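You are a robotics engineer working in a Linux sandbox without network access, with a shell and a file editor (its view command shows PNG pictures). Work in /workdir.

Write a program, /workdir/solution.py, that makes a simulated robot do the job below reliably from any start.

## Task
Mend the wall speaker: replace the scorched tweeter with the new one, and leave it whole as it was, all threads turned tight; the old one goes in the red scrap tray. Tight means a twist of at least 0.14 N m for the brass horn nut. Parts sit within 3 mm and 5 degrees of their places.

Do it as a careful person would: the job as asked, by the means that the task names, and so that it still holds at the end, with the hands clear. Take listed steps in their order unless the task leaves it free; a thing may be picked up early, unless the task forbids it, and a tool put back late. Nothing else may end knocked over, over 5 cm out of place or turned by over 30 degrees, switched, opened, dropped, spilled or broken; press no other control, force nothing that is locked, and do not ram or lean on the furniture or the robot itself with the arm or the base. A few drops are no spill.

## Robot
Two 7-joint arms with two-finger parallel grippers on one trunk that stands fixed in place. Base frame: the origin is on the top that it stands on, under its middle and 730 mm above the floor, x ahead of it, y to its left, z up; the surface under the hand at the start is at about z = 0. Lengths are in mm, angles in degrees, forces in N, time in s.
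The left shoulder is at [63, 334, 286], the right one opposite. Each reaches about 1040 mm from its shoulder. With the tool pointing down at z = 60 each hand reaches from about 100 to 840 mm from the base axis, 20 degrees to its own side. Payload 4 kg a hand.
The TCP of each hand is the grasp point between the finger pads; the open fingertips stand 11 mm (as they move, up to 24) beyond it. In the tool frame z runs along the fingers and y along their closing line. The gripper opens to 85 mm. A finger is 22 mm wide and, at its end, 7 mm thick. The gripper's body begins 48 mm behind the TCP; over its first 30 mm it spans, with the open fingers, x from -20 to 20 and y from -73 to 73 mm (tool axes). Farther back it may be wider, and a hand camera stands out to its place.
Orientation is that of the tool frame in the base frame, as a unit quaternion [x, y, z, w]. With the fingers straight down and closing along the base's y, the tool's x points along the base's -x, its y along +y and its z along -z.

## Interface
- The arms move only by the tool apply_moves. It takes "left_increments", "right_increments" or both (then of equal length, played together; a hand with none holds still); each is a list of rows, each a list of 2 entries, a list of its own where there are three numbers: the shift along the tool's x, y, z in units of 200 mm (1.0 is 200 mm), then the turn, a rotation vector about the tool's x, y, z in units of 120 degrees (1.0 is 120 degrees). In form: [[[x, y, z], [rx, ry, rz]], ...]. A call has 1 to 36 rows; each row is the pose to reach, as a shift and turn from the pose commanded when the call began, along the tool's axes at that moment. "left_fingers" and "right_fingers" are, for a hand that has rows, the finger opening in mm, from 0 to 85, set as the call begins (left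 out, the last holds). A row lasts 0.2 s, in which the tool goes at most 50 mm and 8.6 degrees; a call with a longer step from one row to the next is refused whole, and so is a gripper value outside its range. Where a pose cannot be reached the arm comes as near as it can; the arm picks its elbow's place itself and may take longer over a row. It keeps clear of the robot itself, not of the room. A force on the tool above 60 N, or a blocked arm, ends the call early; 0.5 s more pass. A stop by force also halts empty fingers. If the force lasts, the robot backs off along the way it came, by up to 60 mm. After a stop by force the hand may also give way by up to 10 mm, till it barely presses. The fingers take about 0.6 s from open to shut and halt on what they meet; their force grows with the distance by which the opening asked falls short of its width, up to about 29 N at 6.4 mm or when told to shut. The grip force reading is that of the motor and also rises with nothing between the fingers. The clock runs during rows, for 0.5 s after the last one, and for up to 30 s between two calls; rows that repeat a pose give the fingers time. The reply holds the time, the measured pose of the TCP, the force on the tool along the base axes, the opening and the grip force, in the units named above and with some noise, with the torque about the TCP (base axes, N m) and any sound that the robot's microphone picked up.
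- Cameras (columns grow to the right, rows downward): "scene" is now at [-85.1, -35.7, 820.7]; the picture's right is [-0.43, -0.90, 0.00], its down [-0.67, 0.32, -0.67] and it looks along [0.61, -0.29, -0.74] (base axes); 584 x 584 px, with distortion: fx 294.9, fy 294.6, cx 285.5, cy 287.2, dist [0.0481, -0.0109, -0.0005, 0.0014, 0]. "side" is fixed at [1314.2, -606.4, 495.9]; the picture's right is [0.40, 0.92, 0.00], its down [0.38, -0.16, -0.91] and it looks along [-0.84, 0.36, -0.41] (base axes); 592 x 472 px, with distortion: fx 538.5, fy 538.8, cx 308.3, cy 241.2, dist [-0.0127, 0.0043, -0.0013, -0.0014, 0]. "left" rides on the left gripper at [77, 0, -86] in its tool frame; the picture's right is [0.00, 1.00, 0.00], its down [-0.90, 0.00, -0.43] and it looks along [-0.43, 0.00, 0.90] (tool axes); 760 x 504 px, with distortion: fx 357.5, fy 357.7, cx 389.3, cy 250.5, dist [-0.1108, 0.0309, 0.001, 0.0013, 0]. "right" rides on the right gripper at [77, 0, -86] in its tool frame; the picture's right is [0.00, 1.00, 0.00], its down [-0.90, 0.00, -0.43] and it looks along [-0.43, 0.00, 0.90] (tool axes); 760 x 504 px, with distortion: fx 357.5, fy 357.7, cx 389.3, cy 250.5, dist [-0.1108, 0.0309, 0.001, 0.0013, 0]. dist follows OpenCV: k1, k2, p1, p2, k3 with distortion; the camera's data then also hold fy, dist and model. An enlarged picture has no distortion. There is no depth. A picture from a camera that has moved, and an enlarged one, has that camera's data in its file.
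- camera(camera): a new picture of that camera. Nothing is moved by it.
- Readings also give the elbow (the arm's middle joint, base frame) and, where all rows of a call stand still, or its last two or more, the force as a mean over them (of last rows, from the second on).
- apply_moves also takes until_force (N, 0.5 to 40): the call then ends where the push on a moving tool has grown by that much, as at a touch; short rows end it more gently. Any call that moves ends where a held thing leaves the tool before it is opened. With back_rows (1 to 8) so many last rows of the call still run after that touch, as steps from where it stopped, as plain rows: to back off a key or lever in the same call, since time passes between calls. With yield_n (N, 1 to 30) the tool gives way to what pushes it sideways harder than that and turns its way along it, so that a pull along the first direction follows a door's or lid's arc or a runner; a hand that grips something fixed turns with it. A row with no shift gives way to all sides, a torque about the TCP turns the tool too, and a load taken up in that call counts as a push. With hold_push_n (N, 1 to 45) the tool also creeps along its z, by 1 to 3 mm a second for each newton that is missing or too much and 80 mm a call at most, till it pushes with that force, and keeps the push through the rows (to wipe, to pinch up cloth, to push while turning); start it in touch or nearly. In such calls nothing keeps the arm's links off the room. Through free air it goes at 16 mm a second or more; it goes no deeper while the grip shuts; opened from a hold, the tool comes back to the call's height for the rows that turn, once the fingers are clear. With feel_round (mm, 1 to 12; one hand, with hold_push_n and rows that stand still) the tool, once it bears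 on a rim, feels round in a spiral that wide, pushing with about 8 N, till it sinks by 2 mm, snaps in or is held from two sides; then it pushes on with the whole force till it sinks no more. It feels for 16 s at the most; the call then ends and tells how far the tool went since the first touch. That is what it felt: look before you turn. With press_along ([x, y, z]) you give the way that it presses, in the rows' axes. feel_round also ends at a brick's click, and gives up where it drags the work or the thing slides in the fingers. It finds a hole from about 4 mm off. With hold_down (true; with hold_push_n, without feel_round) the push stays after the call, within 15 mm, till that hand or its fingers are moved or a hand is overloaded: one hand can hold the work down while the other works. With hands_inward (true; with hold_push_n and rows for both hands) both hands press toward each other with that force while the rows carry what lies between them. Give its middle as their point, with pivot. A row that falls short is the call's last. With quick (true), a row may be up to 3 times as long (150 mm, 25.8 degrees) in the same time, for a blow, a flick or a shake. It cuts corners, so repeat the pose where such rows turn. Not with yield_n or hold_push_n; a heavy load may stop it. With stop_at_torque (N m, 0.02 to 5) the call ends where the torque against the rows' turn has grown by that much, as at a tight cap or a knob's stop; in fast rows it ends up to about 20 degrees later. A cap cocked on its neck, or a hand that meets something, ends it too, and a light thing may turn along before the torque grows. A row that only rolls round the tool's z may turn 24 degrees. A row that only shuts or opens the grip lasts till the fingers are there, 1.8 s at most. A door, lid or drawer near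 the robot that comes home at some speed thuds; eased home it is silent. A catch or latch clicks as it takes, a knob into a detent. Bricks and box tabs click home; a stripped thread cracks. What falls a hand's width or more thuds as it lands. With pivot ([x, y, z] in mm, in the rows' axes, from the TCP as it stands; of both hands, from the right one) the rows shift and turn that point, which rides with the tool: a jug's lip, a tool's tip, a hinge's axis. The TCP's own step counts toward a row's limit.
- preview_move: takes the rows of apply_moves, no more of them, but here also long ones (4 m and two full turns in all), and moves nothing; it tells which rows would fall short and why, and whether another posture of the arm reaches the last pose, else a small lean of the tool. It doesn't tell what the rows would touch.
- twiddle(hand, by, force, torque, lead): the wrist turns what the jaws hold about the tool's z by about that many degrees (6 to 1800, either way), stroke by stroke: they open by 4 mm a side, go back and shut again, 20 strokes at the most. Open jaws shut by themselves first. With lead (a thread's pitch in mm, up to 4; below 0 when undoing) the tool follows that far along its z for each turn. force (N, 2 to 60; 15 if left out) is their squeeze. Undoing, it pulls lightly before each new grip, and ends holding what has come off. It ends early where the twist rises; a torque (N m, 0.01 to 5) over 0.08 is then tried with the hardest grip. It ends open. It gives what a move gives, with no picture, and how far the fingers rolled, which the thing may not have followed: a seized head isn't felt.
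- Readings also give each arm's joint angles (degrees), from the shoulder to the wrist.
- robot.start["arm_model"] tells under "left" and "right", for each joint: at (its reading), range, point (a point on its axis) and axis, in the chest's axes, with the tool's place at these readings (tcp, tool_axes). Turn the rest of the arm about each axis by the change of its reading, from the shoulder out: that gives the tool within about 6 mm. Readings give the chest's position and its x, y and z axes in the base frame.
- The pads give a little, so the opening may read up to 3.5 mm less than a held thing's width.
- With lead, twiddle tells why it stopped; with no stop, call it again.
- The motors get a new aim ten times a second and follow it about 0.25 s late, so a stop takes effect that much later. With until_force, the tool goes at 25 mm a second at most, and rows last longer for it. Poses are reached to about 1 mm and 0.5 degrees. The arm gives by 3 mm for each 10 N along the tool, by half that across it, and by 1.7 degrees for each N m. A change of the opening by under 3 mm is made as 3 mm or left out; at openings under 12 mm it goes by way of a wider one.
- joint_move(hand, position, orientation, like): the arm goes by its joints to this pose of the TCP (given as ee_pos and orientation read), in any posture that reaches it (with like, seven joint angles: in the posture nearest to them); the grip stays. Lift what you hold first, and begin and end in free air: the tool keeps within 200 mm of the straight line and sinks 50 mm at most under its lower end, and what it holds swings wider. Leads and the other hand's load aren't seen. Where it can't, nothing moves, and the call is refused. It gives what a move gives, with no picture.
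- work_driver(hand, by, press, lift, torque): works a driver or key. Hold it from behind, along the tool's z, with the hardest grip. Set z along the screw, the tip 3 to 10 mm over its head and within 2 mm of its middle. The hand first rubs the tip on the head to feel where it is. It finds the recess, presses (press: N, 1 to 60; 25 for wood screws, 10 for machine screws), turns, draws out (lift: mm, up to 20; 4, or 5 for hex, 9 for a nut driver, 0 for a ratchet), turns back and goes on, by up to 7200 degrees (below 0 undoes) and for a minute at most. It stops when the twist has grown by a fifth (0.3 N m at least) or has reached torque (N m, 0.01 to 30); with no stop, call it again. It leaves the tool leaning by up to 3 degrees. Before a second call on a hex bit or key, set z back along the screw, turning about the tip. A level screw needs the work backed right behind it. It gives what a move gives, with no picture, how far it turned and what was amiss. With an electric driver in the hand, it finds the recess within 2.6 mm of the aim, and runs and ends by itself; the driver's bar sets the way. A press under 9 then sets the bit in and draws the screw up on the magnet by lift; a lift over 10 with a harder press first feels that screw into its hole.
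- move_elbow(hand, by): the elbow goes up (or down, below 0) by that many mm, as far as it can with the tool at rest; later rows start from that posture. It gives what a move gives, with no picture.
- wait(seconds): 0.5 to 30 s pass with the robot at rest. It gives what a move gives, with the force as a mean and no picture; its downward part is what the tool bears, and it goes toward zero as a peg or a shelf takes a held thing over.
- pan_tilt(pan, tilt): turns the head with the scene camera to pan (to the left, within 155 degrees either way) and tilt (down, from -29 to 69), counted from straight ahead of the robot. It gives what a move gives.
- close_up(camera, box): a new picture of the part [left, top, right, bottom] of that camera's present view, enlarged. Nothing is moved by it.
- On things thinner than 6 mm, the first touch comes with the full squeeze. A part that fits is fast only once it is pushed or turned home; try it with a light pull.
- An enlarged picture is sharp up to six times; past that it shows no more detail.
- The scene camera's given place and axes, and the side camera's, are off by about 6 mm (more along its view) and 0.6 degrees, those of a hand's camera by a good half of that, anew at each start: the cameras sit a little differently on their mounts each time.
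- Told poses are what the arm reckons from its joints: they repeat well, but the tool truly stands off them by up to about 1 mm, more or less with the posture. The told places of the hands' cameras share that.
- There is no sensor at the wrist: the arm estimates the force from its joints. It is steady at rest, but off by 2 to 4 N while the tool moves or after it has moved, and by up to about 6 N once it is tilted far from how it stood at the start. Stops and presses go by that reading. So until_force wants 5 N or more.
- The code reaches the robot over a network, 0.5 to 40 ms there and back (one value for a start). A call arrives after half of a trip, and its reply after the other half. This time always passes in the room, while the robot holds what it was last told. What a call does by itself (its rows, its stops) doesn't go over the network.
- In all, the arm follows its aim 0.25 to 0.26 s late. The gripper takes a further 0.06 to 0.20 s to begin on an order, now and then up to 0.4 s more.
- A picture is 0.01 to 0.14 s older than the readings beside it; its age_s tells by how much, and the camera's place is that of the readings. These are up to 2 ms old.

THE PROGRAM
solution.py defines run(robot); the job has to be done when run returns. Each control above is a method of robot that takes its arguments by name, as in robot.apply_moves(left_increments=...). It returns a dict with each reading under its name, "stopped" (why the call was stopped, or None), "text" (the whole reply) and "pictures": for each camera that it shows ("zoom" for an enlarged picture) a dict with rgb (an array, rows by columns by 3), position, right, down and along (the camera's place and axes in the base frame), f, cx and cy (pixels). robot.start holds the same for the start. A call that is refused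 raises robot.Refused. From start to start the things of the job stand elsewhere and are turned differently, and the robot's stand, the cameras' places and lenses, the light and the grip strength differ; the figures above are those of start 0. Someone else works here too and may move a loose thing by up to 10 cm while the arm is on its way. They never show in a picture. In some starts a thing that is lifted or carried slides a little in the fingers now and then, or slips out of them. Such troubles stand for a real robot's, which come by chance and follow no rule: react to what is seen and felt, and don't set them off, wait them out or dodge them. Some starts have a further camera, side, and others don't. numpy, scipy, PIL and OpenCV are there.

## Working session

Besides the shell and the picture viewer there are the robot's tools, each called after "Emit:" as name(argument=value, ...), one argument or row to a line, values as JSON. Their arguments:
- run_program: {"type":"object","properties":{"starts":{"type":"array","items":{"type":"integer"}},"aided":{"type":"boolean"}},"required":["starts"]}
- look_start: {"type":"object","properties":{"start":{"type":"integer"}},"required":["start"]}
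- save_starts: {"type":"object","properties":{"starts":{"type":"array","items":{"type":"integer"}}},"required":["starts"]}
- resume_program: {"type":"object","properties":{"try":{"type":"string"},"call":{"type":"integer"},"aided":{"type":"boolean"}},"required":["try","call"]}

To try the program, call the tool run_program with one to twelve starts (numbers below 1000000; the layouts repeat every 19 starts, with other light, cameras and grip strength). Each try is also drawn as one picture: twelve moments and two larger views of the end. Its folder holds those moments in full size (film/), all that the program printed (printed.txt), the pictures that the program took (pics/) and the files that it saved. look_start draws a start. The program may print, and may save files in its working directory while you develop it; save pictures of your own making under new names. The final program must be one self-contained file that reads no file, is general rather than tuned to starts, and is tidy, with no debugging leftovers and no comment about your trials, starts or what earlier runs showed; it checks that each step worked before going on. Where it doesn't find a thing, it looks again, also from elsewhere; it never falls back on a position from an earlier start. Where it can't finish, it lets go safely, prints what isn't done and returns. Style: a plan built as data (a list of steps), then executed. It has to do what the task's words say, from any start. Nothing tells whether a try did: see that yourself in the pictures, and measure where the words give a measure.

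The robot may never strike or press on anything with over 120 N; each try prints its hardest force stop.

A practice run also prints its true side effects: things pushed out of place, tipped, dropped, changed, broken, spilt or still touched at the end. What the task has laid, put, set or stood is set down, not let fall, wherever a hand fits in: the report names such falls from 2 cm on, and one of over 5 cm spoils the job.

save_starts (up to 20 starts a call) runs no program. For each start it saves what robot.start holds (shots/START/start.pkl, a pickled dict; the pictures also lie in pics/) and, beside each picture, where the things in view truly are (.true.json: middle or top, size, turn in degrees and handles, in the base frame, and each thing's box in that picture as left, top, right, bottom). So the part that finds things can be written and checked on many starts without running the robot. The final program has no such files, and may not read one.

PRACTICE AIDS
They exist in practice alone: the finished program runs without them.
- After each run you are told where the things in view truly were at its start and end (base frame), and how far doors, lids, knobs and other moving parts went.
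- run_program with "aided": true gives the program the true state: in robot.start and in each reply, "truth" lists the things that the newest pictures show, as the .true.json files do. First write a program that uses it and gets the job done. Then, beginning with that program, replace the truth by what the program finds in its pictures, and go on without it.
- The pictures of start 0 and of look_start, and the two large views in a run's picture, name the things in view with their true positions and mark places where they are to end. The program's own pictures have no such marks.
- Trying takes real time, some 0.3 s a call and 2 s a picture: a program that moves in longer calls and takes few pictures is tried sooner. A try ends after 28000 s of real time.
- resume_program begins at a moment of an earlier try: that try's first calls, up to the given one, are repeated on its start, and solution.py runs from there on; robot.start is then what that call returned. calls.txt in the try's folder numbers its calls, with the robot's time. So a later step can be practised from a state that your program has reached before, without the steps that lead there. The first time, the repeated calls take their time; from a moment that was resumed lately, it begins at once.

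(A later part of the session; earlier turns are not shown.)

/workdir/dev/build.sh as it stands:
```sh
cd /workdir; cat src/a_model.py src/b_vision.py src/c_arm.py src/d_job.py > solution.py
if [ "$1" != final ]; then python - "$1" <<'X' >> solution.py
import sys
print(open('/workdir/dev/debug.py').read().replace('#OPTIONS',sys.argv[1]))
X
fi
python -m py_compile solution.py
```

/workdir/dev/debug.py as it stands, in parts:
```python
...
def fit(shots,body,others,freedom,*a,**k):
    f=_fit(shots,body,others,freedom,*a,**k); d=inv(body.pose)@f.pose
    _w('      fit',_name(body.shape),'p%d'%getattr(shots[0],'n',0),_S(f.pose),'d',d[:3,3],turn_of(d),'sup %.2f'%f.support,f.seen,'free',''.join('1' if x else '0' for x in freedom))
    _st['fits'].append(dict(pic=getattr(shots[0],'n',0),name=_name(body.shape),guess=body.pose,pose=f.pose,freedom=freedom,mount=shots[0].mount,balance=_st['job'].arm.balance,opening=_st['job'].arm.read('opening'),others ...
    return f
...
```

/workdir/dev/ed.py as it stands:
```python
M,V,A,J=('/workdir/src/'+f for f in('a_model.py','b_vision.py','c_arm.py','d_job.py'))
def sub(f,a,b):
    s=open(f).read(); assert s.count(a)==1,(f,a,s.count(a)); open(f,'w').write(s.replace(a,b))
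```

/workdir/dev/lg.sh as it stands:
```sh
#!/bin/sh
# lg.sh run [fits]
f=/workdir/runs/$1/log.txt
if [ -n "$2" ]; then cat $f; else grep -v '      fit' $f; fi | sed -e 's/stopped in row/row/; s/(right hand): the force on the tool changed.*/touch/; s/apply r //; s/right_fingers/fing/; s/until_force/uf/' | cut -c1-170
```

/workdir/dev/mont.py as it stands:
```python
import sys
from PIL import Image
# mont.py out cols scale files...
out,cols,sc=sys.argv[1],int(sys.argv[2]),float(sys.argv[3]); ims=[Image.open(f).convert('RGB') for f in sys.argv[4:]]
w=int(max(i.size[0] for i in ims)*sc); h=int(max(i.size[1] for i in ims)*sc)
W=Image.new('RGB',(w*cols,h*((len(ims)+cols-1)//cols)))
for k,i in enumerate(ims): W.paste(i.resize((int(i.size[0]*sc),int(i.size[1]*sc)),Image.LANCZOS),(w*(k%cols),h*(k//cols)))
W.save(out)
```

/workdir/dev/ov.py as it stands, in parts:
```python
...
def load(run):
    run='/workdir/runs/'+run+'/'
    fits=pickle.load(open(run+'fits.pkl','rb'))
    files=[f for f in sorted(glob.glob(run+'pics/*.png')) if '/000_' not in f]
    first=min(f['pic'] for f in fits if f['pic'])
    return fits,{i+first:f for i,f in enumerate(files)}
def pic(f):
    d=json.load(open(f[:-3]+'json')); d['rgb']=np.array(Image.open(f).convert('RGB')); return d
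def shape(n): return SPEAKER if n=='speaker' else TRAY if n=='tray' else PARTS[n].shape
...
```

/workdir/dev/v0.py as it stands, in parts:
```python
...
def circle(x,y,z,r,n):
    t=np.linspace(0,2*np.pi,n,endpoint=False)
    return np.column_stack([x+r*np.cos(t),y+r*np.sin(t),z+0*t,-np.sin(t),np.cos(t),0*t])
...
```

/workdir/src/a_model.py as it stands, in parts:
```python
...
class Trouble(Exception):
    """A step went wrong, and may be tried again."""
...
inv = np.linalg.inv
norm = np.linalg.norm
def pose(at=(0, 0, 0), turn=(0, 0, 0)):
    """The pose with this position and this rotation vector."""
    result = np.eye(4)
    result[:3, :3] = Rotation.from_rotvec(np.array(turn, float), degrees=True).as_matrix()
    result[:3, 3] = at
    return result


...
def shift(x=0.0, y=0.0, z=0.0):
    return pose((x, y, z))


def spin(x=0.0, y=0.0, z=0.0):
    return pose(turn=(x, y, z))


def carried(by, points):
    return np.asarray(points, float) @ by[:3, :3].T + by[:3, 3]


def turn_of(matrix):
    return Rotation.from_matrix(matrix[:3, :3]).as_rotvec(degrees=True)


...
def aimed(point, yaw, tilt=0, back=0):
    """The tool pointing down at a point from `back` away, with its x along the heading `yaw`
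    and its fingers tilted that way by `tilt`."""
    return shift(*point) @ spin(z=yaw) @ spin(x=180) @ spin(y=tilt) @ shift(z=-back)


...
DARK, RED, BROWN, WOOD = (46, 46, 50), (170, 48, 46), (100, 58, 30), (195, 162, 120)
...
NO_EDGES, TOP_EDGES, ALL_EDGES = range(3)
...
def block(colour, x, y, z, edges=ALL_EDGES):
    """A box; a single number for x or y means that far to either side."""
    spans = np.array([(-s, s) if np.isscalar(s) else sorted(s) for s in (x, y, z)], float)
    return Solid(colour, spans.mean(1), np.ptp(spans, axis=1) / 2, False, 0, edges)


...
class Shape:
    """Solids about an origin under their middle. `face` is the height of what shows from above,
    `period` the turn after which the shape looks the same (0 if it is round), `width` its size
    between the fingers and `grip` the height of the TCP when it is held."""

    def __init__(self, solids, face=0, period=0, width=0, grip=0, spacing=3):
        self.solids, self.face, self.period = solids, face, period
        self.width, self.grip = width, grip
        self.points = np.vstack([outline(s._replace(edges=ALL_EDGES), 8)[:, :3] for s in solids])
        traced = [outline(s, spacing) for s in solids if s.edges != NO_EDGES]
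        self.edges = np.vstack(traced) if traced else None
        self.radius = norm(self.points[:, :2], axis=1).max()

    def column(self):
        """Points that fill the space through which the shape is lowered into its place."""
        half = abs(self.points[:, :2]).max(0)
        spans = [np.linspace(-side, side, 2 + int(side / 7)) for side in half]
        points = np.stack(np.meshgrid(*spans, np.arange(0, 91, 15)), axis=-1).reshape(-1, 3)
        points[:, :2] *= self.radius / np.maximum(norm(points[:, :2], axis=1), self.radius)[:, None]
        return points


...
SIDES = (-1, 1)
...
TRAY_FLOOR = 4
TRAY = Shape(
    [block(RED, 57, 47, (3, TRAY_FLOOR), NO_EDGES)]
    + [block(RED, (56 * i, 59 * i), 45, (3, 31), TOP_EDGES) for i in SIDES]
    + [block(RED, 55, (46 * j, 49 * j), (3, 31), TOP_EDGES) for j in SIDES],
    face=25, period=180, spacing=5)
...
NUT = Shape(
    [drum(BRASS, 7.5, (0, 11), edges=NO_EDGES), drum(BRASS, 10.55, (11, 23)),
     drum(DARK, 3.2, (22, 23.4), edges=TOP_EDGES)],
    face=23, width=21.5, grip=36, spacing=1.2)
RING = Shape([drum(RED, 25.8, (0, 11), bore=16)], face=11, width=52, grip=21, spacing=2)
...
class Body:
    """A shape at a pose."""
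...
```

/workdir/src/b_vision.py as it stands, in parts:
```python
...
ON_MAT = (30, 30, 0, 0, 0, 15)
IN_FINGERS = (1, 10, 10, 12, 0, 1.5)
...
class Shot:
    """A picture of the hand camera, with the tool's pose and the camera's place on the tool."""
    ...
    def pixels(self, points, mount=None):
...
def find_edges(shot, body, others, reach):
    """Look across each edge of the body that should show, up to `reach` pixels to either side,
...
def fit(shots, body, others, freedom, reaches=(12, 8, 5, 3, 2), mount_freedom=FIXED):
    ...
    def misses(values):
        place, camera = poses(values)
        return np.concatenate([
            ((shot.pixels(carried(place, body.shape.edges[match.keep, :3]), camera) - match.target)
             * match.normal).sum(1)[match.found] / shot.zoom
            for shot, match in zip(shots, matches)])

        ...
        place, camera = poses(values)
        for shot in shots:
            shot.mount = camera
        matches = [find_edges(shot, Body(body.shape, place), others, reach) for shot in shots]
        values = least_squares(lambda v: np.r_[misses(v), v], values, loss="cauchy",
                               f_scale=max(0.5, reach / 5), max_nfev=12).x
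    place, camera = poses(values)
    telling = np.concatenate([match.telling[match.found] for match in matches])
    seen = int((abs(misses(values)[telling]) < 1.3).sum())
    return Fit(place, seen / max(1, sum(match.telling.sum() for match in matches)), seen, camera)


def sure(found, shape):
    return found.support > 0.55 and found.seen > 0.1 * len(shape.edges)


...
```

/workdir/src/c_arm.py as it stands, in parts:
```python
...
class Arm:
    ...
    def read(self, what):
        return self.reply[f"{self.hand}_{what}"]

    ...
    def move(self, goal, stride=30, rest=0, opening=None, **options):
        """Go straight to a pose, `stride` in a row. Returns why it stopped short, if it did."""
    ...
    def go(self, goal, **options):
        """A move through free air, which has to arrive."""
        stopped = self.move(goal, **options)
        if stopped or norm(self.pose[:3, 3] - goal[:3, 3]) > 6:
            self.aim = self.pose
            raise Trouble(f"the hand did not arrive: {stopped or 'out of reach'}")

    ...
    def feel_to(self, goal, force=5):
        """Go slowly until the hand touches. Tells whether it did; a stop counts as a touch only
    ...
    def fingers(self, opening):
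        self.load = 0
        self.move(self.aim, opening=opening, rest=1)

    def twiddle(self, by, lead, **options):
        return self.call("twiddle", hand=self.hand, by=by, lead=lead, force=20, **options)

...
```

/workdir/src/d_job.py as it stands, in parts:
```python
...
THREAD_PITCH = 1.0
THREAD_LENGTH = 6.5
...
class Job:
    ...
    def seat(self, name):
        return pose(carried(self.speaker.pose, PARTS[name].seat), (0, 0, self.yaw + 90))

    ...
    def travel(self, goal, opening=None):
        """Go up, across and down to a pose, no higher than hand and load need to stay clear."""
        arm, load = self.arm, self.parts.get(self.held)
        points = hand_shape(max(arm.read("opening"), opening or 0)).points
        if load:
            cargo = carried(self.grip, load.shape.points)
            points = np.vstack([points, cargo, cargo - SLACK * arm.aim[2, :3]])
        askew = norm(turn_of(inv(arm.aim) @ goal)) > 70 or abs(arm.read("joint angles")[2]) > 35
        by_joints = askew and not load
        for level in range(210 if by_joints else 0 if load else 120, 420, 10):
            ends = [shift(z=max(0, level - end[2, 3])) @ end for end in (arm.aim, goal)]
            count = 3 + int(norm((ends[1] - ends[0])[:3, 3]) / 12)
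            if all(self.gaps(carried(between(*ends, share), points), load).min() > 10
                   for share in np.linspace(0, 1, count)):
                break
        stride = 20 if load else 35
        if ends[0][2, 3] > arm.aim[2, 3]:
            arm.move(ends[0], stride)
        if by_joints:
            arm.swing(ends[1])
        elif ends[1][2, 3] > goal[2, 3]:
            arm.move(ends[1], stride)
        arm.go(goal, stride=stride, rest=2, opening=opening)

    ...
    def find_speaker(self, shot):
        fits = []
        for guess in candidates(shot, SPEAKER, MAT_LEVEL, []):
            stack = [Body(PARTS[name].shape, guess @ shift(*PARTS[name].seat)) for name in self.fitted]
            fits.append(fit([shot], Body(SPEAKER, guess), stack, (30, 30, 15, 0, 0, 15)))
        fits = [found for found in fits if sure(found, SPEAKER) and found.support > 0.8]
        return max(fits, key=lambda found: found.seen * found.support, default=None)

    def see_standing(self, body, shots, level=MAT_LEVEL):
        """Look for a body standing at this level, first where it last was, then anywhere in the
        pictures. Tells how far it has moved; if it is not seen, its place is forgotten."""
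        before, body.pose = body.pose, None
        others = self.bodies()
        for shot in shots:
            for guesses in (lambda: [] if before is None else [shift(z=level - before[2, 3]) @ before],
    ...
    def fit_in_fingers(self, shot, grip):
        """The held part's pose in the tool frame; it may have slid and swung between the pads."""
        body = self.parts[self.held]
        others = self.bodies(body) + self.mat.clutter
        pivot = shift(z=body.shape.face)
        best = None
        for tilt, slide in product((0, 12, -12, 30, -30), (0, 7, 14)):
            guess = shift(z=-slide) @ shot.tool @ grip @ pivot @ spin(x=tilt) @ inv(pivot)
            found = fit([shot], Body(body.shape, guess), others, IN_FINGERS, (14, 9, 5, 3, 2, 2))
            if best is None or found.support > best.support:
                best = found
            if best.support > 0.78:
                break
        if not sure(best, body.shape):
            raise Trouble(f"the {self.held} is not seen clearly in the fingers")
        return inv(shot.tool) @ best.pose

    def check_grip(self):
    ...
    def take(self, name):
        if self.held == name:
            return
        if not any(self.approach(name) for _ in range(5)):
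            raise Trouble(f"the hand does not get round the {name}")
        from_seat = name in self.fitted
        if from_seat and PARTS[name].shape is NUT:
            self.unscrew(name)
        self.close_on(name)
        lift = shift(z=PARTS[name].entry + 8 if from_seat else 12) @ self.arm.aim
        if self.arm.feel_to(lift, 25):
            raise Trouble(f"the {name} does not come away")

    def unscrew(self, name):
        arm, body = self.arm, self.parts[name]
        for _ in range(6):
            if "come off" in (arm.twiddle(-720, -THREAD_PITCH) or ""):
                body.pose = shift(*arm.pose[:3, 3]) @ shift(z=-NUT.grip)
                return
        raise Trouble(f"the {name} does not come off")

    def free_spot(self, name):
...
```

Emit:
resume_program(
  try="020_start3",
  call=161,
)

```text
start 3: the program ran to its end; ended at 729 s after 17 calls; force stops 0; side effects: horn burnt is still touched; picture: runs/023_start3/film.png
truly, at the start (base frame, mm): new tweeter middle [764.0, -603.0, 29.0], turned 23.0 degrees; tweeter spacer ring middle [614.0, -407.0, 88.0], turned 135.0 degrees; horn plate middle [614.0, -407.0, 90.0], turned 135.0 degrees; brass horn nut middle [648.0, -373.0, 110.0], turned 135.0 degrees; brass horn nut middle [581.0, -441.0, 110.0], turned 135.0 degrees; tweeter guard middle [614.0, -407.0, 98.0], turned 135.0 degrees; scorched tweeter middle [614.0, -407.0, 73.0], turned 135.0 degrees; horn scrap top [408.0, -271.0, 14.0], turned 135.0 degrees; speaker leaflet middle [465.0, -595.0, 173.0], turned 135.0 degrees; red scrap tray middle [408.0, -271.0, 25.0], turned 135.0 degrees; repair work board middle [581.0, -479.0, 20.0], turned 135.0 degrees; wall speaker middle [663.0, -455.0,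 61.0], turned 135.0 degrees
truly, at the end (base frame, mm): new tweeter middle [671.0, -253.0, 29.0], turned 98.0 degrees; tweeter spacer ring middle [531.0, -280.0, 16.0], turned 135.0 degrees; horn plate middle [551.0, -182.0, 30.0], turned 135.0 degrees; brass horn nut middle [700.0, -323.0, 22.0], turned 114.0 degrees; brass horn nut middle [517.0, -336.0, 22.0], turned 136.0 degrees; tweeter guard middle [466.0, -119.0, 47.0], turned 135.0 degrees; scorched tweeter middle [408.0, -270.0, 222.0], turned 135.0 degrees; horn scrap top [408.0, -271.0, 14.0], turned 135.0 degrees; red scrap tray middle [408.0, -271.0, 25.0], turned 135.0 degrees; speaker leaflet middle [465.0, -595.0, 173.0], turned 135.0 degrees; repair work board middle [581.0, -479.0, 20.0], turned 135.0 degrees; wall speaker middle [662.0, -455.0, 61.0], turned 135.0 degrees; clip microphone box middle [444.0, 484.0, 16.0], turned 49.0 degrees
scrap old tweeter: the scrap tray is not where it was
Traceback (most recent call last):
  File "solution.py", line 1263, in run
    try: _run(robot)
         ~~~~^^^^^^^
  File "solution.py", line 1187, in run
    if not carry_out(job, step, robot):
           ~~~~~~~~~^^^^^^^^^^^^^^^^^^
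  File "solution.py", line 1176, in carry_out
    step[0](job, *step[1:])
    ~~~~~~~^^^^^^^^^^^^^^^^
  File "solution.py", line 1250, in g
    _w('=== step',i,'call',_st['call']); return f(job,*a)
                                                ~^^^^^^^^
  File "solution.py", line 1227, in g
    try: r=f(self,*a,**k)
           ~^^^^^^^^^^^^^
  File "solution.py", line 1098, in scrap
    self.travel(shift(z=130) @ spot() @ inv(self.grip))
                               ~~~~^^
  File "solution.py", line 1095, in spot
    return pose(carried(self.tray.pose, (0, 0, TRAY_FLOOR)), (0, 0, self.yaw + 90))
                ~~~~~~~^^^^^^^^^^^^^^^^^^^^^^^^^^^^^^^^^^^^
  File "solution.py", line 52, in carried
    return np.asarray(points, float) @ by[:3, :3].T + by[:3, 3]
                                       ~~^^^^^^^^
TypeError: 'NoneType' object is not subscriptable

real s 16
```

```bash
cd /workdir && grep 'fit tray' runs/023_start3/log.txt; grep -h 'fit tray' runs/020_start{0,3,5,6,9,10}/log.txt | awk '$(NF-3)>0.3' | cut -c7-130; ls runs/023_start3/pics; cat > dev/ttray.py <<'X'
import sys; sys.argv=['']
exec(open('/workdir/dev/ov.py').read().split("if __name__")[0])
fits,files=load('020_start3')
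f=[f for f in fits if f['name']=='tray' and f['pic']==47][0]
s=Shot(pic(files[48]),f['mount'],f['balance'],f['opening'])
im=np.ascontiguousarray(pic(files[48])['rgb'][:,:,::-1])
g=fit([s],Body(TRAY,f['guess']),[],ON_MAT); print(g.support,g.seen,len(TRAY.edges))
m=find_edges(s,Body(TRAY,g.pose),[],2)
x0,y0=280,110; im=cv2.resize(im[y0:y0+200,x0:x0+240],None,fx=4,fy=4,interpolation=cv2.INTER_CUBIC)
px=s.pixels(carried(g.pose,TRAY.edges[m.keep,:3]))
for p,t,fo,te in zip(px,m.target,m.found,m.telling):
    cv2.circle(im,tuple(((p-(x0,y0)+.5)*4).astype(int).tolist()),2,(0,255,0) if te else (255,255,0),-1)
    if fo: cv2.circle(im,tuple(((t-(x0,y0)+.5)*4).astype(int).tolist()),1,(255,0,0),-1)
cv2.imwrite('pics/ov.png',im)
X
python dev/ttray.py
```

```text
      fit tray p47 [241.2 47.8 10.0 y-0.1 t0.0 0.0] d [-0.84 -2.22  0.  ] [0.   0.   0.09] sup 0.43 21 free 110001
      fit tray p47 [241.2 47.8 10.0 y-0.2 t0.0 0.0] d [-2.02 -1.45  0.  ] [ 0.    0.   -3.25] sup 0.43 21 free 110001
fit tray p2 [242.8 50.6 10.0 y0.0 t0.0 0.0] d [-4.78  1.5   0.  ] [ 0.    0.   -2.86] sup 0.84 92 free 110001
fit tray p2 [242.2 50.2 10.0 y-0.3 t0.0 0.0] d [-2.51  0.33  0.  ] [ 0.    0.   -3.31] sup 0.83 91 free 110001
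fit tray p47 [242.4 51.8 10.0 y-0.0 t0.0 0.0] d [0.31 1.8  0.  ] [0.   0.   0.19] sup 0.47 34 free 110001
fit tray p47 [242.3 51.8 10.0 y-0.0 t0.0 0.0] d [-1.19  7.75  0.  ] [0.   0.   2.88] sup 0.48 34 free 110001
fit tray p2 [242.4 50.4 10.0 y0.0 t0.0 0.0] d [-2.49  1.1  -0.  ] [ 0.  0. -3.] sup 0.80 87 free 110001
fit tray p51 [241.6 51.1 10.0 y-0.2 t0.0 0.0] d [-0.48  1.44  0.  ] [ 0.    0.   -0.13] sup 0.61 43 free 110001
fit tray p2 [242.2 49.9 10.0 y-0.2 t0.0 0.0] d [-3.13  0.54  0.  ] [ 0.    0.   -3.34] sup 0.86 94 free 110001
fit tray p51 [242.0 51.3 10.0 y-0.1 t0.0 0.0] d [0.31 2.89 0.  ] [0.  0.  0.2] sup 0.35 25 free 110001
fit tray p2 [242.6 50.5 10.0 y-0.1 t0.0 0.0] d [-4.6   1.42  0.  ] [ 0.    0.   -3.42] sup 0.80 87 free 110001
fit tray p2 [243.0 50.9 10.0 y-0.2 t0.0 0.0] d [-4.38  1.4   0.  ] [ 0.    0.   -3.14] sup 0.85 93 free 110001
189_right.json
189_right.png
192_right.json
192_right.png
194_right.json
194_right.png
198_right.json
198_right.png
200_zoom.json
200_zoom.png
204_right.json
204_right.png
206_right.json
206_right.png
0.3076923076923077 20 168
```

View /workdir/pics/ov.png

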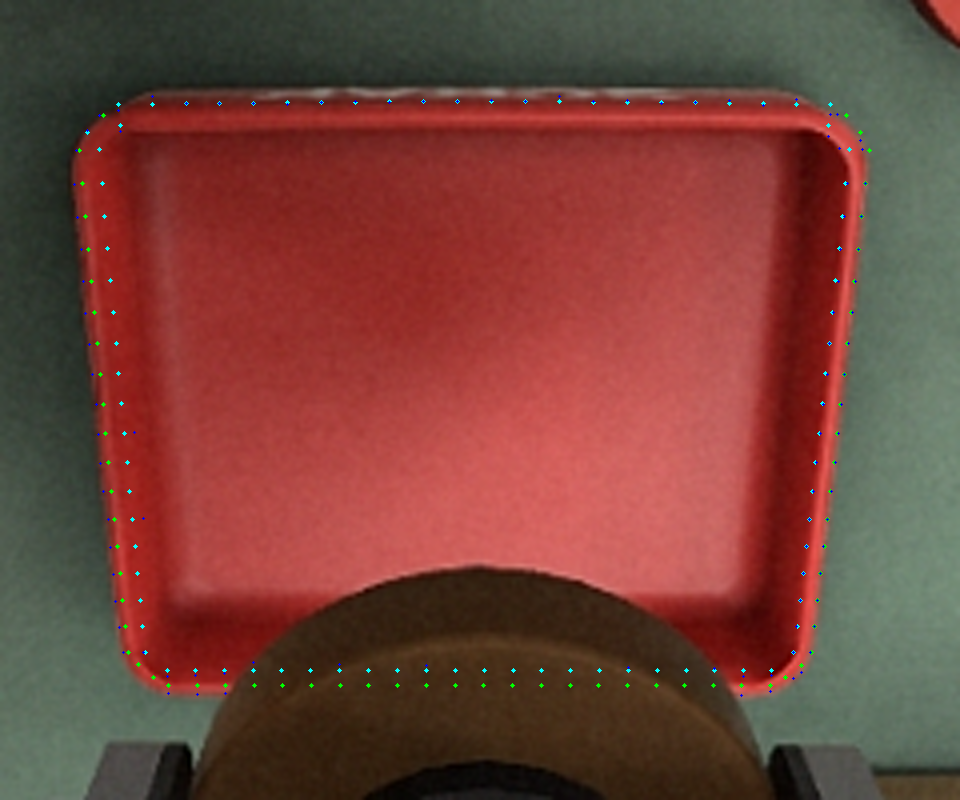

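```bash
cd /workdir && python - <<'X'
import json,glob
for t in json.load(open(glob.glob('shots/3/pics/*scene.true.json')[0])):
    print({k:v for k,v in t.items() if k in('name','size','foot_top_z')})
X
for e in ALL_EDGES TOP_EDGES; do for d in 0.4 0.7 1.0; do python - $e $d <<'X'
import sys; e,d=sys.argv[1],float(sys.argv[2]); sys.argv=['']
exec(open('/workdir/dev/ov.py').read().split("if __name__")[0])
T=Shape([block(RED, 57, 47, (3, TRAY_FLOOR), NO_EDGES)]+[block(RED, (56 * i, (59+d) * i), 43, (3, 31),eval(e)) for i in SIDES]+ [block(RED, 53, (46 * j, (49+d) * j), (3, 31),eval(e)) for j in SIDES],face=25, period=180, spacing=5)
out=[]
for run in ('020_start3','020_start5','020_start6','023_start3'):
    fits,files=load(run)
    for n in sorted({f['pic'] for f in fits if f['name']=='tray' and f['support']>.3}):
        f=max([f for f in fits if f['name']=='tray' and f['pic']==n],key=lambda f:f['support'])
        if run.startswith('023'): files={k-5+0:v for k,v in files.items()}; files={47:sorted(files.values())[5]}
        s=Shot(pic(files[n]),f['mount'],f['balance'],f['opening'])
        g=fit([s],Body(T,f['pose']),[Body(shape(a),b) for a,b in f['others']],ON_MAT); out.append('%.2f/%d'%(g.support,g.seen))
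print(e,d,len(T.edges),out)
X
done; done
```

```text
ALL_EDGES 0.4 432 ['0.65/79', '0.70/52', '0.59/71', '0.64/47', '0.67/81', '0.49/36', '0.62/69']
ALL_EDGES 0.7 432 ['0.60/73', '0.72/54', '0.60/73', '0.41/30', '0.56/68', '0.47/35', '0.59/66']
ALL_EDGES 1.0 432 ['0.53/65', '0.55/41', '0.50/60', '0.41/31', '0.49/59', '0.37/28', '0.42/47']
TOP_EDGES 0.4 168 ['0.91/42', '0.94/30', '0.54/25', '0.94/30', '0.57/26', '0.94/30', '0.84/41']
TOP_EDGES 0.7 168 ['0.91/42', '0.94/30', '0.52/24', '0.47/15', '0.54/25', '0.94/30', '0.88/43']
TOP_EDGES 1.0 168 ['0.91/42', '0.47/15', '0.52/24', '0.47/15', '0.52/24', '0.47/15', '0.67/32']Traceback (most recent call last):
  File "<stdin>", line 3, in <module>
AttributeError: 'str' object has no attribute 'items'
```

```bash
cd /workdir && python - <<'X'
exec(open('dev/ed.py').read())
sub(M,'''    between the fingers and `grip` the height of the TCP when it is held."""

    def __init__(self, solids, face=0, period=0, width=0, grip=0, spacing=3):
        self.solids, self.face, self.period = solids, face, period
        self.width, self.grip = width, grip
''','''    between the fingers and `grip` the height of the TCP when it is held. The true edges may be
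    off those of the model by `rough`."""

    def __init__(self, solids, face=0, period=0, width=0, grip=0, spacing=3, rough=0.0):
        self.solids, self.face, self.period = solids, face, period
        self.width, self.grip, self.rough = width, grip, rough
''')
sub(M,'(56 * i, 59 * i), 45,','(56 * i, 59.5 * i), 43,')
sub(M,'55, (46 * j, 49 * j)','53, (46 * j, 49.5 * j)')
sub(M,'face=25, period=180, spacing=5)','face=25, period=180, spacing=5, rough=1)')
sub(M,'grip=36, spacing=1.2)','grip=36, spacing=1.2, rough=0.2)')
sub(V,'''    seen = int((abs(misses(values)[telling]) < 1.3).sum())
''','''    leeway = 1.3 + body.shape.rough * shots[0].focal[0] / shots[0].zoom / norm(place[:3, 3] - shots[0].eye)
    seen = int((abs(misses(values)[telling]) < leeway).sum())
''')
sub(J,'''        best = None
        for tilt, slide in product((0, 12, -12, 30, -30), (0, 7, 14)):
            guess = shift(z=-slide) @ shot.tool @ grip @ pivot @ spin(x=tilt) @ inv(pivot)
            found = fit([shot], Body(body.shape, guess), others, IN_FINGERS, (14, 9, 5, 3, 2, 2))
            if best is None or found.support > best.support:
                best = found
            if best.support > 0.78:
                break
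        if not sure(best, body.shape):
            raise Trouble(f"the {self.held} is not seen clearly in the fingers")
        return inv(shot.tool) @ best.pose
''','''        fits = []
        for tilt, slide in product((0, 12, -12, 30, -30), (0, 7, 14)):
            guess = shift(z=-slide) @ shot.tool @ grip @ pivot @ spin(x=tilt) @ inv(pivot)
            found = fit([shot], Body(body.shape, guess), others, IN_FINGERS, (14, 9, 5, 3, 2, 2))
            change = inv(guess @ pivot) @ found.pose @ pivot
            if sure(found, body.shape) and norm(change[:3, 3]) < 12 and norm(turn_of(change)) < 15:
                fits.append(found)
                if found.support > 0.8 or tilt == slide == 0 and norm(change[:3, 3]) < 1:
                    break
        if not fits:
            raise Trouble(f"the {self.held} is not seen clearly in the fingers")
        return inv(shot.tool) @ max(fits, key=lambda found: found.seen * found.support).pose
''')
sub(J,'''        for _ in range(6):
            if "come off" in (arm.twiddle(-720, -THREAD_PITCH) or ""):
                body.pose = shift(*arm.pose[:3, 3]) @ shift(z=-NUT.grip)
                return
        raise Trouble(f"the {name} does not come off")
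''','''        for _ in range(8):
            if "come off" in (arm.twiddle(-740, -THREAD_PITCH) or "") or self.pulls_off(name):
                body.pose = shift(*arm.pose[:3, 3]) @ shift(z=-NUT.grip)
                return
        raise Trouble(f"the {name} does not come off")

    def pulls_off(self, name):
        """Undo a nut a little more and pull on it, if it has risen to the end of its thread."""
        arm = self.arm
        start = aimed(arm.pose[:3, 3], self.yaw)
        if start[2, 3] < self.seat(name)[2, 3] + NUT.grip + THREAD_LENGTH / 3:
            return False
        arm.go(start, rest=2)
        arm.fingers(0)
        arm.go(shift(z=0.5) @ start @ spin(z=-50))
        if not arm.feel_to(shift(z=7) @ arm.aim, 8):
            return True
        arm.fingers(NUT.width + 10)
        arm.go(start, rest=2)
        return False
''')
sub(J,'''            raise Trouble(f"the {name} does not come away")
''','''            raise Trouble(f"the {name} does not come away")
        if from_seat:
            self.arm.go(aimed(self.arm.aim[:3, 3], self.yaw))
''')
sub(J,'''            arm.move(ends[0], stride)''','''            arm.go(ends[0], stride=stride, rest=1)''')
sub(J,'''            arm.move(ends[1], stride)''','''            arm.go(ends[1], stride=stride, rest=1)''')
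X
sh dev/build.sh "ATTEMPTS=2; RESUME='/workdir/runs/020_start3/state_08_c161.pkl'"
```

```text
(no output)
```

Emit:
resume_program(
  try="020_start3",
  call=161,
)

```text
start 3: the program ran to its end; ended at 804 s after 68 calls; force stops 0; side effects: none; picture: runs/024_start3/film.png
truly, at the start (base frame, mm): new tweeter middle [764.0, -603.0, 29.0], turned 23.0 degrees; tweeter spacer ring middle [614.0, -407.0, 88.0], turned 135.0 degrees; horn plate middle [614.0, -407.0, 90.0], turned 135.0 degrees; brass horn nut middle [648.0, -373.0, 110.0], turned 135.0 degrees; brass horn nut middle [581.0, -441.0, 110.0], turned 135.0 degrees; tweeter guard middle [614.0, -407.0, 98.0], turned 135.0 degrees; scorched tweeter middle [614.0, -407.0, 73.0], turned 135.0 degrees; horn scrap top [408.0, -271.0, 14.0], turned 135.0 degrees; speaker leaflet middle [465.0, -595.0, 173.0], turned 135.0 degrees; red scrap tray middle [408.0, -271.0, 25.0], turned 135.0 degrees; repair work board middle [581.0, -479.0, 20.0], turned 135.0 degrees; wall speaker middle [663.0, -455.0, 61.0], turned 135.0 degrees
truly, at the end (base frame, mm): new tweeter middle [614.0, -406.0, 73.0], turned 98.0 degrees; tweeter spacer ring middle [531.0, -280.0, 16.0], turned 135.0 degrees; horn plate middle [552.0, -182.0, 30.0], turned 135.0 degrees; brass horn nut middle [700.0, -323.0, 22.0], turned 114.0 degrees; brass horn nut middle [517.0, -336.0, 22.0], turned 136.0 degrees; tweeter guard middle [466.0, -119.0, 47.0], turned 135.0 degrees; scorched tweeter middle [411.0, -268.0, 33.0], turned 135.0 degrees; horn scrap top [408.0, -271.0, 14.0], turned 135.0 degrees; wall speaker middle [663.0, -455.0, 61.0], turned 135.0 degrees; speaker leaflet middle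 [465.0, -595.0, 173.0], turned 135.0 degrees; red scrap tray middle [408.0, -271.0, 25.0], turned 135.0 degrees; repair work board middle [581.0, -479.0, 20.0], turned 135.0 degrees; clip microphone box middle [444.0, 484.0, 16.0], turned 49.0 degrees
fit part new tweeter: the hand did not arrive: out of reach
fit part new tweeter: the new tweeter is not to be seen
Not done: fit part new tweeter; fit part spacer ring; fit part horn plate; screw on first nut; screw on second nut; fit part guard; withdraw
real s 80
```

```bash
cd /workdir && sh dev/lg.sh 024_start3 f | sed -n '/c174/,/c222/p' | grep -v 'fit speaker' | cut -c1-200 | grep -v '^> \(best_grasp\|note_grip\|check_grip\|release\)' | head -75
```

```text
  c174 PIC 46 zoom 1.6
      fit old tweeter p46 [0.2 -0.1 54.0 y-0.2 t0.0 -0.0] d [ 0.15 -0.1   0.  ] [ 0. -0. -0.] sup 0.92 104 free 110001
      fit old tweeter p46 [0.1 0.3 53.7 y-0.2 t-0.0 0.4] d [-0.01  0.36 -0.3 ] [ 0.4  0.  -0. ] sup 0.92 104 free 111101
     grip [-0.85 -0.12 38.31] lean 0.3 seen [-1.21 -0.11 38.6 ]
  c175 t724 [-0.0 -0.5 116.7 y-90.2 t0.2 0.3] o51.7 F [0.3, 0.7, -1.7] q3 -10 q7 46 {'uf': 25}  
  c176 t725 [0.2 -0.3 116.2 y-90.2 t0.2 0.2] o51.7 F [0.4, 0.7, -1.9] q3 -10 q7 46   
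  c177 t726 [0.5 -0.1 129.9 y-90.2 t0.2 0.2] o51.7 F [0.1, 1.2, -0.1] q3 -10 q7 46   
  c178 t730 [242.0 47.9 181.8 y-90.2 t0.2 0.2] o51.7 F [1.6, 0.7, -1.5] q3 -15 q7 29   
  c179 PIC 47 zoom 1.0
      fit tray p47 [241.8 47.2 10.0 y0.1 t0.0 0.0] d [-0.25 -2.71  0.  ] [0.   0.   0.32] sup 0.86 42 free 110001
> put
  c180 t732 [242.0 45.5 74.2 y-90.1 t0.6 0.3] o51.7 F [1.0, 1.7, -1.2] q3 -11 q7 23   
  c181 PIC 48 zoom 1.6
      fit old tweeter p48 [242.1 45.8 36.0 y-0.2 t-0.1 -0.8] d [-0.   -0.48  0.43] [-0.72 -0.   -0.  ] sup 0.82 105 free 111101
     grip [-0.85 -0.12 38.31] lean 0.3 seen [-1.21 -0.11 38.6 ]
  c182 t733 [241.4 45.2 67.0 y-90.2 t0.7 0.4] o51.7 F [0.5, 1.5, -1.4] q3 -11 q7 23   
  c183 t735 [241.7 44.5 52.4 y-90.2 t0.6 0.3] o51.7 F [0.0, 1.1, 0.6] q3 -10 q7 22 {'uf': 5} STOP row 8 touch
  c184 t736 [241.8 44.6 52.4 y-90.1 t0.7 0.4] o51.7 F [0.4, 0.6, 0.7] q3 -10 q7 22 {'uf': 5} STOP row 3 touch
  c185 t737 [242.0 44.7 52.3 y-90.2 t0.6 0.3] o66.3 F [0.1, 0.5, 0.3] q3 -10 q7 22 {'fing': 66.0}  
  c186 t739 [242.2 45.2 82.5 y-90.3 t0.7 0.4] o66.3 F [-0.8, 1.0, -0.4] q3 -12 q7 24   
  c187 t740 [242.4 45.9 127.7 y-90.2 t0.7 0.3] o66.3 F [1.2, 1.2, 0.7] q3 -14 q7 26   
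  c188 PIC 49 zoom 1.0
      fit old tweeter p49 [241.6 45.1 14.0 y-0.0 t0.0 0.0] d [-0.17 -2.14 -0.  ] [ 0.  0. -0.] sup 0.95 132 free 110001
=== step 9 call 188
> fit_part new tweeter
> approach new tweeter
      (44.93242992786646, 0, 76)
  c189 t743 [68.9 -148.3 145.9 y-90.0 t-0.2 -0.2] o76.4 F [0.0, -0.4, -0.1] q3 -11 q7 32 {'fing': 76.0}  
  c190 PIC 50 zoom 1.0
      fit new tweeter p50 [69.0 -148.8 10.0 y0.0 t0.0 0.0] d [ 0.12 -0.01  0.  ] [0. 0. 0.] sup 0.95 170 free 110001
  c191 t744 [68.7 -148.1 78.5 y-90.0 t-0.2 -0.2] o76.4 F [0.4, 0.5, 0.6] q3 -11 q7 31   
  c192 PIC 51 zoom 1.0
      fit new tweeter p51 [69.0 -148.9 10.0 y0.0 t0.0 0.0] d [-0.07 -0.05  0.  ] [0. 0. 0.] sup 0.93 154 free 110001
  c193 t746 [68.9 -148.2 76.2 y-90.0 t-0.2 -0.2] o76.4 F [-0.3, 1.5, 0.2] q3 -10 q7 31   
  c194 t747 [68.8 -148.3 76.3 y-90.0 t-0.2 -0.2] o76.4 F [-0.3, 1.5, 0.3] q3 -10 q7 31   
  c195 t750 [68.9 -148.7 45.5 y-90.0 t-0.2 -0.2] o76.4 F [0.5, 0.6, 1.0] q3 -10 q7 31 {'uf': 6}  
  c196 PIC 52 zoom 1.0
      fit new tweeter p52 [69.3 -148.9 10.0 y0.0 t0.0 0.0] d [0.3  0.03 0.  ] [0. 0. 0.] sup 0.87 151 free 110001
> close_on new tweeter
  c197 t752 [69.1 -148.8 46.4 y-90.0 t-0.2 -0.2] o51.7 F [0.4, 0.9, 1.2] q3 -10 q7 31 {'fing': 0.0}  
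  c198 PIC 53 zoom 1.6
      fit new tweeter p53 [69.2 -148.7 10.0 y-0.0 t-0.0 0.0] d [-0.06  0.14  0.  ] [-0. -0.  0.] sup 0.85 129 free 110001
      fit new tweeter p53 [69.2 -148.6 9.9 y-0.0 t-0.0 0.1] d [-0.    0.09 -0.06] [ 0.14 -0.   -0.  ] sup 0.86 130 free 111101
     grip [ 0.08  0.03 36.32] lean 0.2 seen [-0.01  0.04 36.37]
  c199 t754 [68.9 -148.9 58.3 y-90.0 t-0.2 -0.2] o51.7 F [1.1, 0.4, -1.6] q3 -10 q7 31 {'uf': 25}  
> insert new tweeter
  c200 t756 [68.9 -149.4 168.3 y-90.0 t-0.2 -0.2] o51.7 F [0.1, 0.8, -0.4] q3 -11 q7 32   
  c201 t759 [-0.5 -0.1 168.7 y-90.0 t-0.2 -0.2] o51.7 F [0.6, 1.4, -1.1] q3 -12 q7 46   
  c202 t760 [-0.3 -0.2 127.3 y-90.2 t-0.3 -0.2] o51.7 F [0.0, 0.9, -0.7] q3 -11 q7 46   
  c203 PIC 54 zoom 1.0
  c204 PIC 55 zoom 1.6
      fit new tweeter p55 [-0.3 -1.4 91.4 y-0.1 t0.1 -2.1] d [-0.04 -1.24  0.22] [-2.32  0.   -0.  ] sup 0.57 86 free 111101
     grip [ 1.32  0.07 36.09] lean 2.3 seen [ 1.23  0.08 36.15]
  c205 t762 [-0.9 -0.2 110.2 y-90.1 t-2.4 -0.4] o51.7 F [0.7, 2.4, -1.2] q3 -10 q7 44   
  c206 t763 [-0.9 -0.2 110.2 y-90.1 t-2.4 -0.4] o51.7 F [0.6, 2.4, -1.1] q3 -10 q7 44   
  c207 t764 [0.2 0.1 110.4 y-90.1 t-2.4 -0.4] o51.7 F [0.5, 1.2, -2.7] q3 -10 q7 44   
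  c208 t767 [1.0 -0.5 91.2 y-90.1 t-2.4 -0.2] o51.7 F [-0.8, 0.6, 0.6] q3 -10 q7 44 {'uf': 5} STOP row 11 touch
  c209 t768 [1.0 -0.2 91.0 y-90.0 t-2.1 -0.1] o51.7 F [-0.6, 1.4, 0.5] q3 -10 q7 44 {'uf': 5} STOP row 3 touch
  c210 t770 [0.8 -0.7 90.9 y-89.9 t-2.3 0.1] o51.7 F [-5.7, 2.5, 18.5] q3 -10 q7 44 {'uf': 22}  
  c211 t771 [0.8 -0.7 90.9 y-89.9 t-2.4 0.0] o51.7 F [-5.6, 2.6, 18.4] q3 -10 q7 44   
  c212 t774 [1.1 -0.5 90.9 y-89.9 t-2.3 0.1] o66.3 F [-0.2, 1.6, 1.0] q3 -10 q7 44 {'fing': 66.0}  
  c213 t775 [0.5 -1.2 109.0 y-89.9 t-2.4 -0.5] o66.3 F [-0.3, 0.1, -1.0] q3 -10 q7 44   
!  release Trouble('the hand did not arrive: out of reach')
!  fit_part Trouble('the hand did not arrive: out of reach')
> recover
  c214 t777 [0.7 -1.0 169.0 y-89.9 t-2.4 -0.5] o66.3 F [0.6, 2.2, -1.3] q3 -11 q7 45   
  c215 PIC 56 zoom 1.0
=== step 9 call 215
> fit_part new tweeter
> approach new tweeter
      (44.93302034498831, 0, 76)
  c216 t779 [1.0 -1.0 192.4 y-90.0 t-0.2 -0.1] o76.4 F [1.8, 1.0, 0.7] q3 -12 q7 46 {'fing': 76.0}  
  c217 PIC 57 zoom 1.0
      fit new tweeter p57 [0.7 -0.6 10.0 y0.2 t-0.2 0.0] d [ 0. -0. -0.] [-0.  0. -0.] sup 0.00 0 free 110001
      fit new tweeter p57 [30.6 350.3 10.0 y-134.9 t0.0 0.0] d [ 2.61 -8.11  0.  ] [0. 0. 0.] sup 0.20 34 free 110001
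```

```bash
cd /workdir && cat > dev/thand.py <<'X'
import sys,os; sys.argv=['']
exec(open('/workdir/dev/ov.py').read().split("if __name__")[0])
def agreement(shot,body,others):
    m=find_edges(shot,body,others,3)
    px=shot.pixels(carried(body.pose,body.shape.edges[m.keep,:3]))
    off=((m.target-px)*m.normal).sum(1)/shot.zoom
    lev=abs(m.normal[:,1])>0.6
    o=off[lev&m.found]
    return (m.found&(abs(off)<1))[lev].mean(),lev.sum(),np.median(abs(o)) if len(o) else 9
for run in sorted(os.listdir('runs')):
    if run[:3] not in('019','020','024'): continue
    try: fits,files=load(run)
    except Exception as e: continue
    fs=[f for f in fits if f['freedom']==IN_FINGERS]
    out=[]
    for n in sorted({f['pic'] for f in fs}):
        g=[f for f in fs if f['pic']==n]; f=g[0]; b=max(g,key=lambda f:f['support'])
        ref=any(x['pic']==n and x['freedom']==(3,3,0,0,0,1) for x in fits)
        s=Shot(pic(files[n]),f['mount'],f['balance'],f['opening']); sh=shape(f['name'])
        a=agreement(s,Body(sh,b['pose'] if ref else f['guess']),[Body(shape(a),c) for a,c in f['others']])
        pv=shift(z=sh.face); d=inv(f['guess']@pv)@b['pose']@pv
        out.append(('| %s %.2f'%(f['name'][-5:],a[0])) if ref else '%d:%.2f(%.1f,%.1f)'%(n,a[0],norm(d[:3,3]),turn_of(d)[0]))
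    print(run[:3]+run[9:],' '.join(out))
X
python dev/thand.py
```

```text
0191 | eeter 0.77 12:0.72(0.1,0.1) | guard 0.58 19:0.00(25.0,-2.1)
01910 | eeter 0.72 11:0.68(0.1,-0.4) | guard 0.71 17:0.69(0.4,-0.2) | guard 0.79 24:0.95(0.1,0.0) | guard 0.67 30:0.67(0.6,-0.3) | guard 0.90 37:0.93(0.1,-0.0)
01911 | eeter 0.60 11:0.57(0.8,4.2) | guard 0.64 18:0.64(0.1,-0.1) | guard 0.66 25:0.66(0.7,-0.9) | guard 0.59 31:0.59(0.2,-0.1) | guard 0.66 38:0.66(0.7,-1.1)
01912 | eeter 0.74 13:0.70(0.1,-0.3) | guard 0.63 19:0.64(2.7,-0.2) | guard 0.85 26:0.67(1.5,-1.1) 27:0.62(1.6,1.2) 29:0.62(1.6,-1.4) 30:0.63(0.2,-0.1) 32:0.69(0.0,-0.0) 33:0.73(0.1,-0.2) 35:0.74(0.1,-0.2) | guard 0.67 41:0.75(1.9,1.3) | guard 0.83 48:0.76(1.7,-1.2) 49:0.66(0.3,-0.2) 51:0.71(0.2,-0.2)
01913 | eeter 0.78 11:0.70(0.3,0.2) | guard 0.84 17:0.81(1.7,-1.6) | guard 0.63 24:0.80(0.2,0.2) | guard 0.88 30:0.88(2.1,-2.0) | guard 0.65 37:0.82(0.2,0.1)
0193 
0194 | eeter 0.68
0195 | eeter 0.74 11:0.73(0.0,0.1) | guard 0.95 17:0.98(0.1,0.0) | guard 1.00 24:0.90(0.1,-0.0) | guard 0.91 30:0.97(0.1,0.0) | guard 1.00 37:0.95(0.1,-0.0)
0196 | eeter 0.77 11:0.76(0.1,-0.0) | guard 0.76 17:0.80(0.1,-0.1) | guard 0.68 24:0.73(0.1,0.1) | guard 0.80 30:0.82(2.9,-2.7) | guard 0.64 37:0.64(0.2,0.2)
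0197 | eeter 0.77 11:0.72(0.2,0.3) | guard 0.97 17:0.97(0.0,0.1) | guard 1.00 24:0.91(0.1,-0.0) | guard 0.91 30:1.00(0.1,0.0) | guard 1.00 37:0.95(0.1,0.0)
0198 | eeter 0.76 11:0.12(4.7,0.2) | guard 0.93 17:0.98(0.1,-0.0) | guard 0.98 24:0.97(0.1,-0.0) | guard 0.93 30:0.88(0.1,-0.0) | guard 1.00 37:0.91(0.1,0.0)
0199 
0200 | eeter 0.78 11:0.73(0.1,0.1) | guard 0.97 17:0.97(0.0,0.0) | t nut 0.87 23:0.76(0.6,1.0) | t nut 0.71
02010 | eeter 0.75 13:0.72(0.1,-0.0) | guard 0.72 19:0.73(0.4,-0.1) | t nut 0.84 25:0.85(0.8,0.2) 26:0.83(0.1,0.4) | t nut 0.78
0203 | eeter 0.76 11:0.75(0.1,0.3) | guard 0.97 17:0.96(0.0,0.1) | t nut 0.73 23:0.64(0.5,1.5) | t nut 0.80 29:0.80(0.7,-0.4) | plate 0.49 35:0.32(0.6,0.3) |  ring 0.85 41:0.88(0.1,0.2) | eeter 0.74
0205 | eeter 0.76 11:0.72(0.1,0.2) | guard 0.93 17:0.98(0.1,-0.0) | t nut 0.65 27:0.76(0.4,0.5) | t nut 0.72 33:0.80(0.1,0.1) | plate 0.50 39:0.37(0.2,0.3) |  ring 0.83 45:0.86(0.0,0.3) | eeter 0.75
0206 | eeter 0.77 11:0.76(0.1,0.2) | guard 0.75 17:0.86(0.1,-0.0) | t nut 0.82 27:0.64(1.1,1.3) | t nut 0.71 33:0.76(0.2,0.6) | plate 0.44 39:0.15(0.4,0.5) |  ring 0.85 45:0.88(0.0,0.3) | eeter 0.72
0209 | eeter 0.64 13:0.13(8.4,4.2) | guard 0.81 19:0.79(2.7,-0.3) | t nut 0.66 25:0.76(8.4,-18.5)
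0243 | eeter 0.77 48:0.00(0.4,-0.7) | eeter 0.68 55:0.34(0.2,-2.3)
```

```bash
cd /workdir && python dev/ov.py 020_start6 38,39 && cp pics/ov.png pics/a.png && python dev/ov.py 020_start9 12,13 && python dev/mont.py pics/m.png 1 1 pics/a.png pics/ov.png
```

```text
(no output)
```

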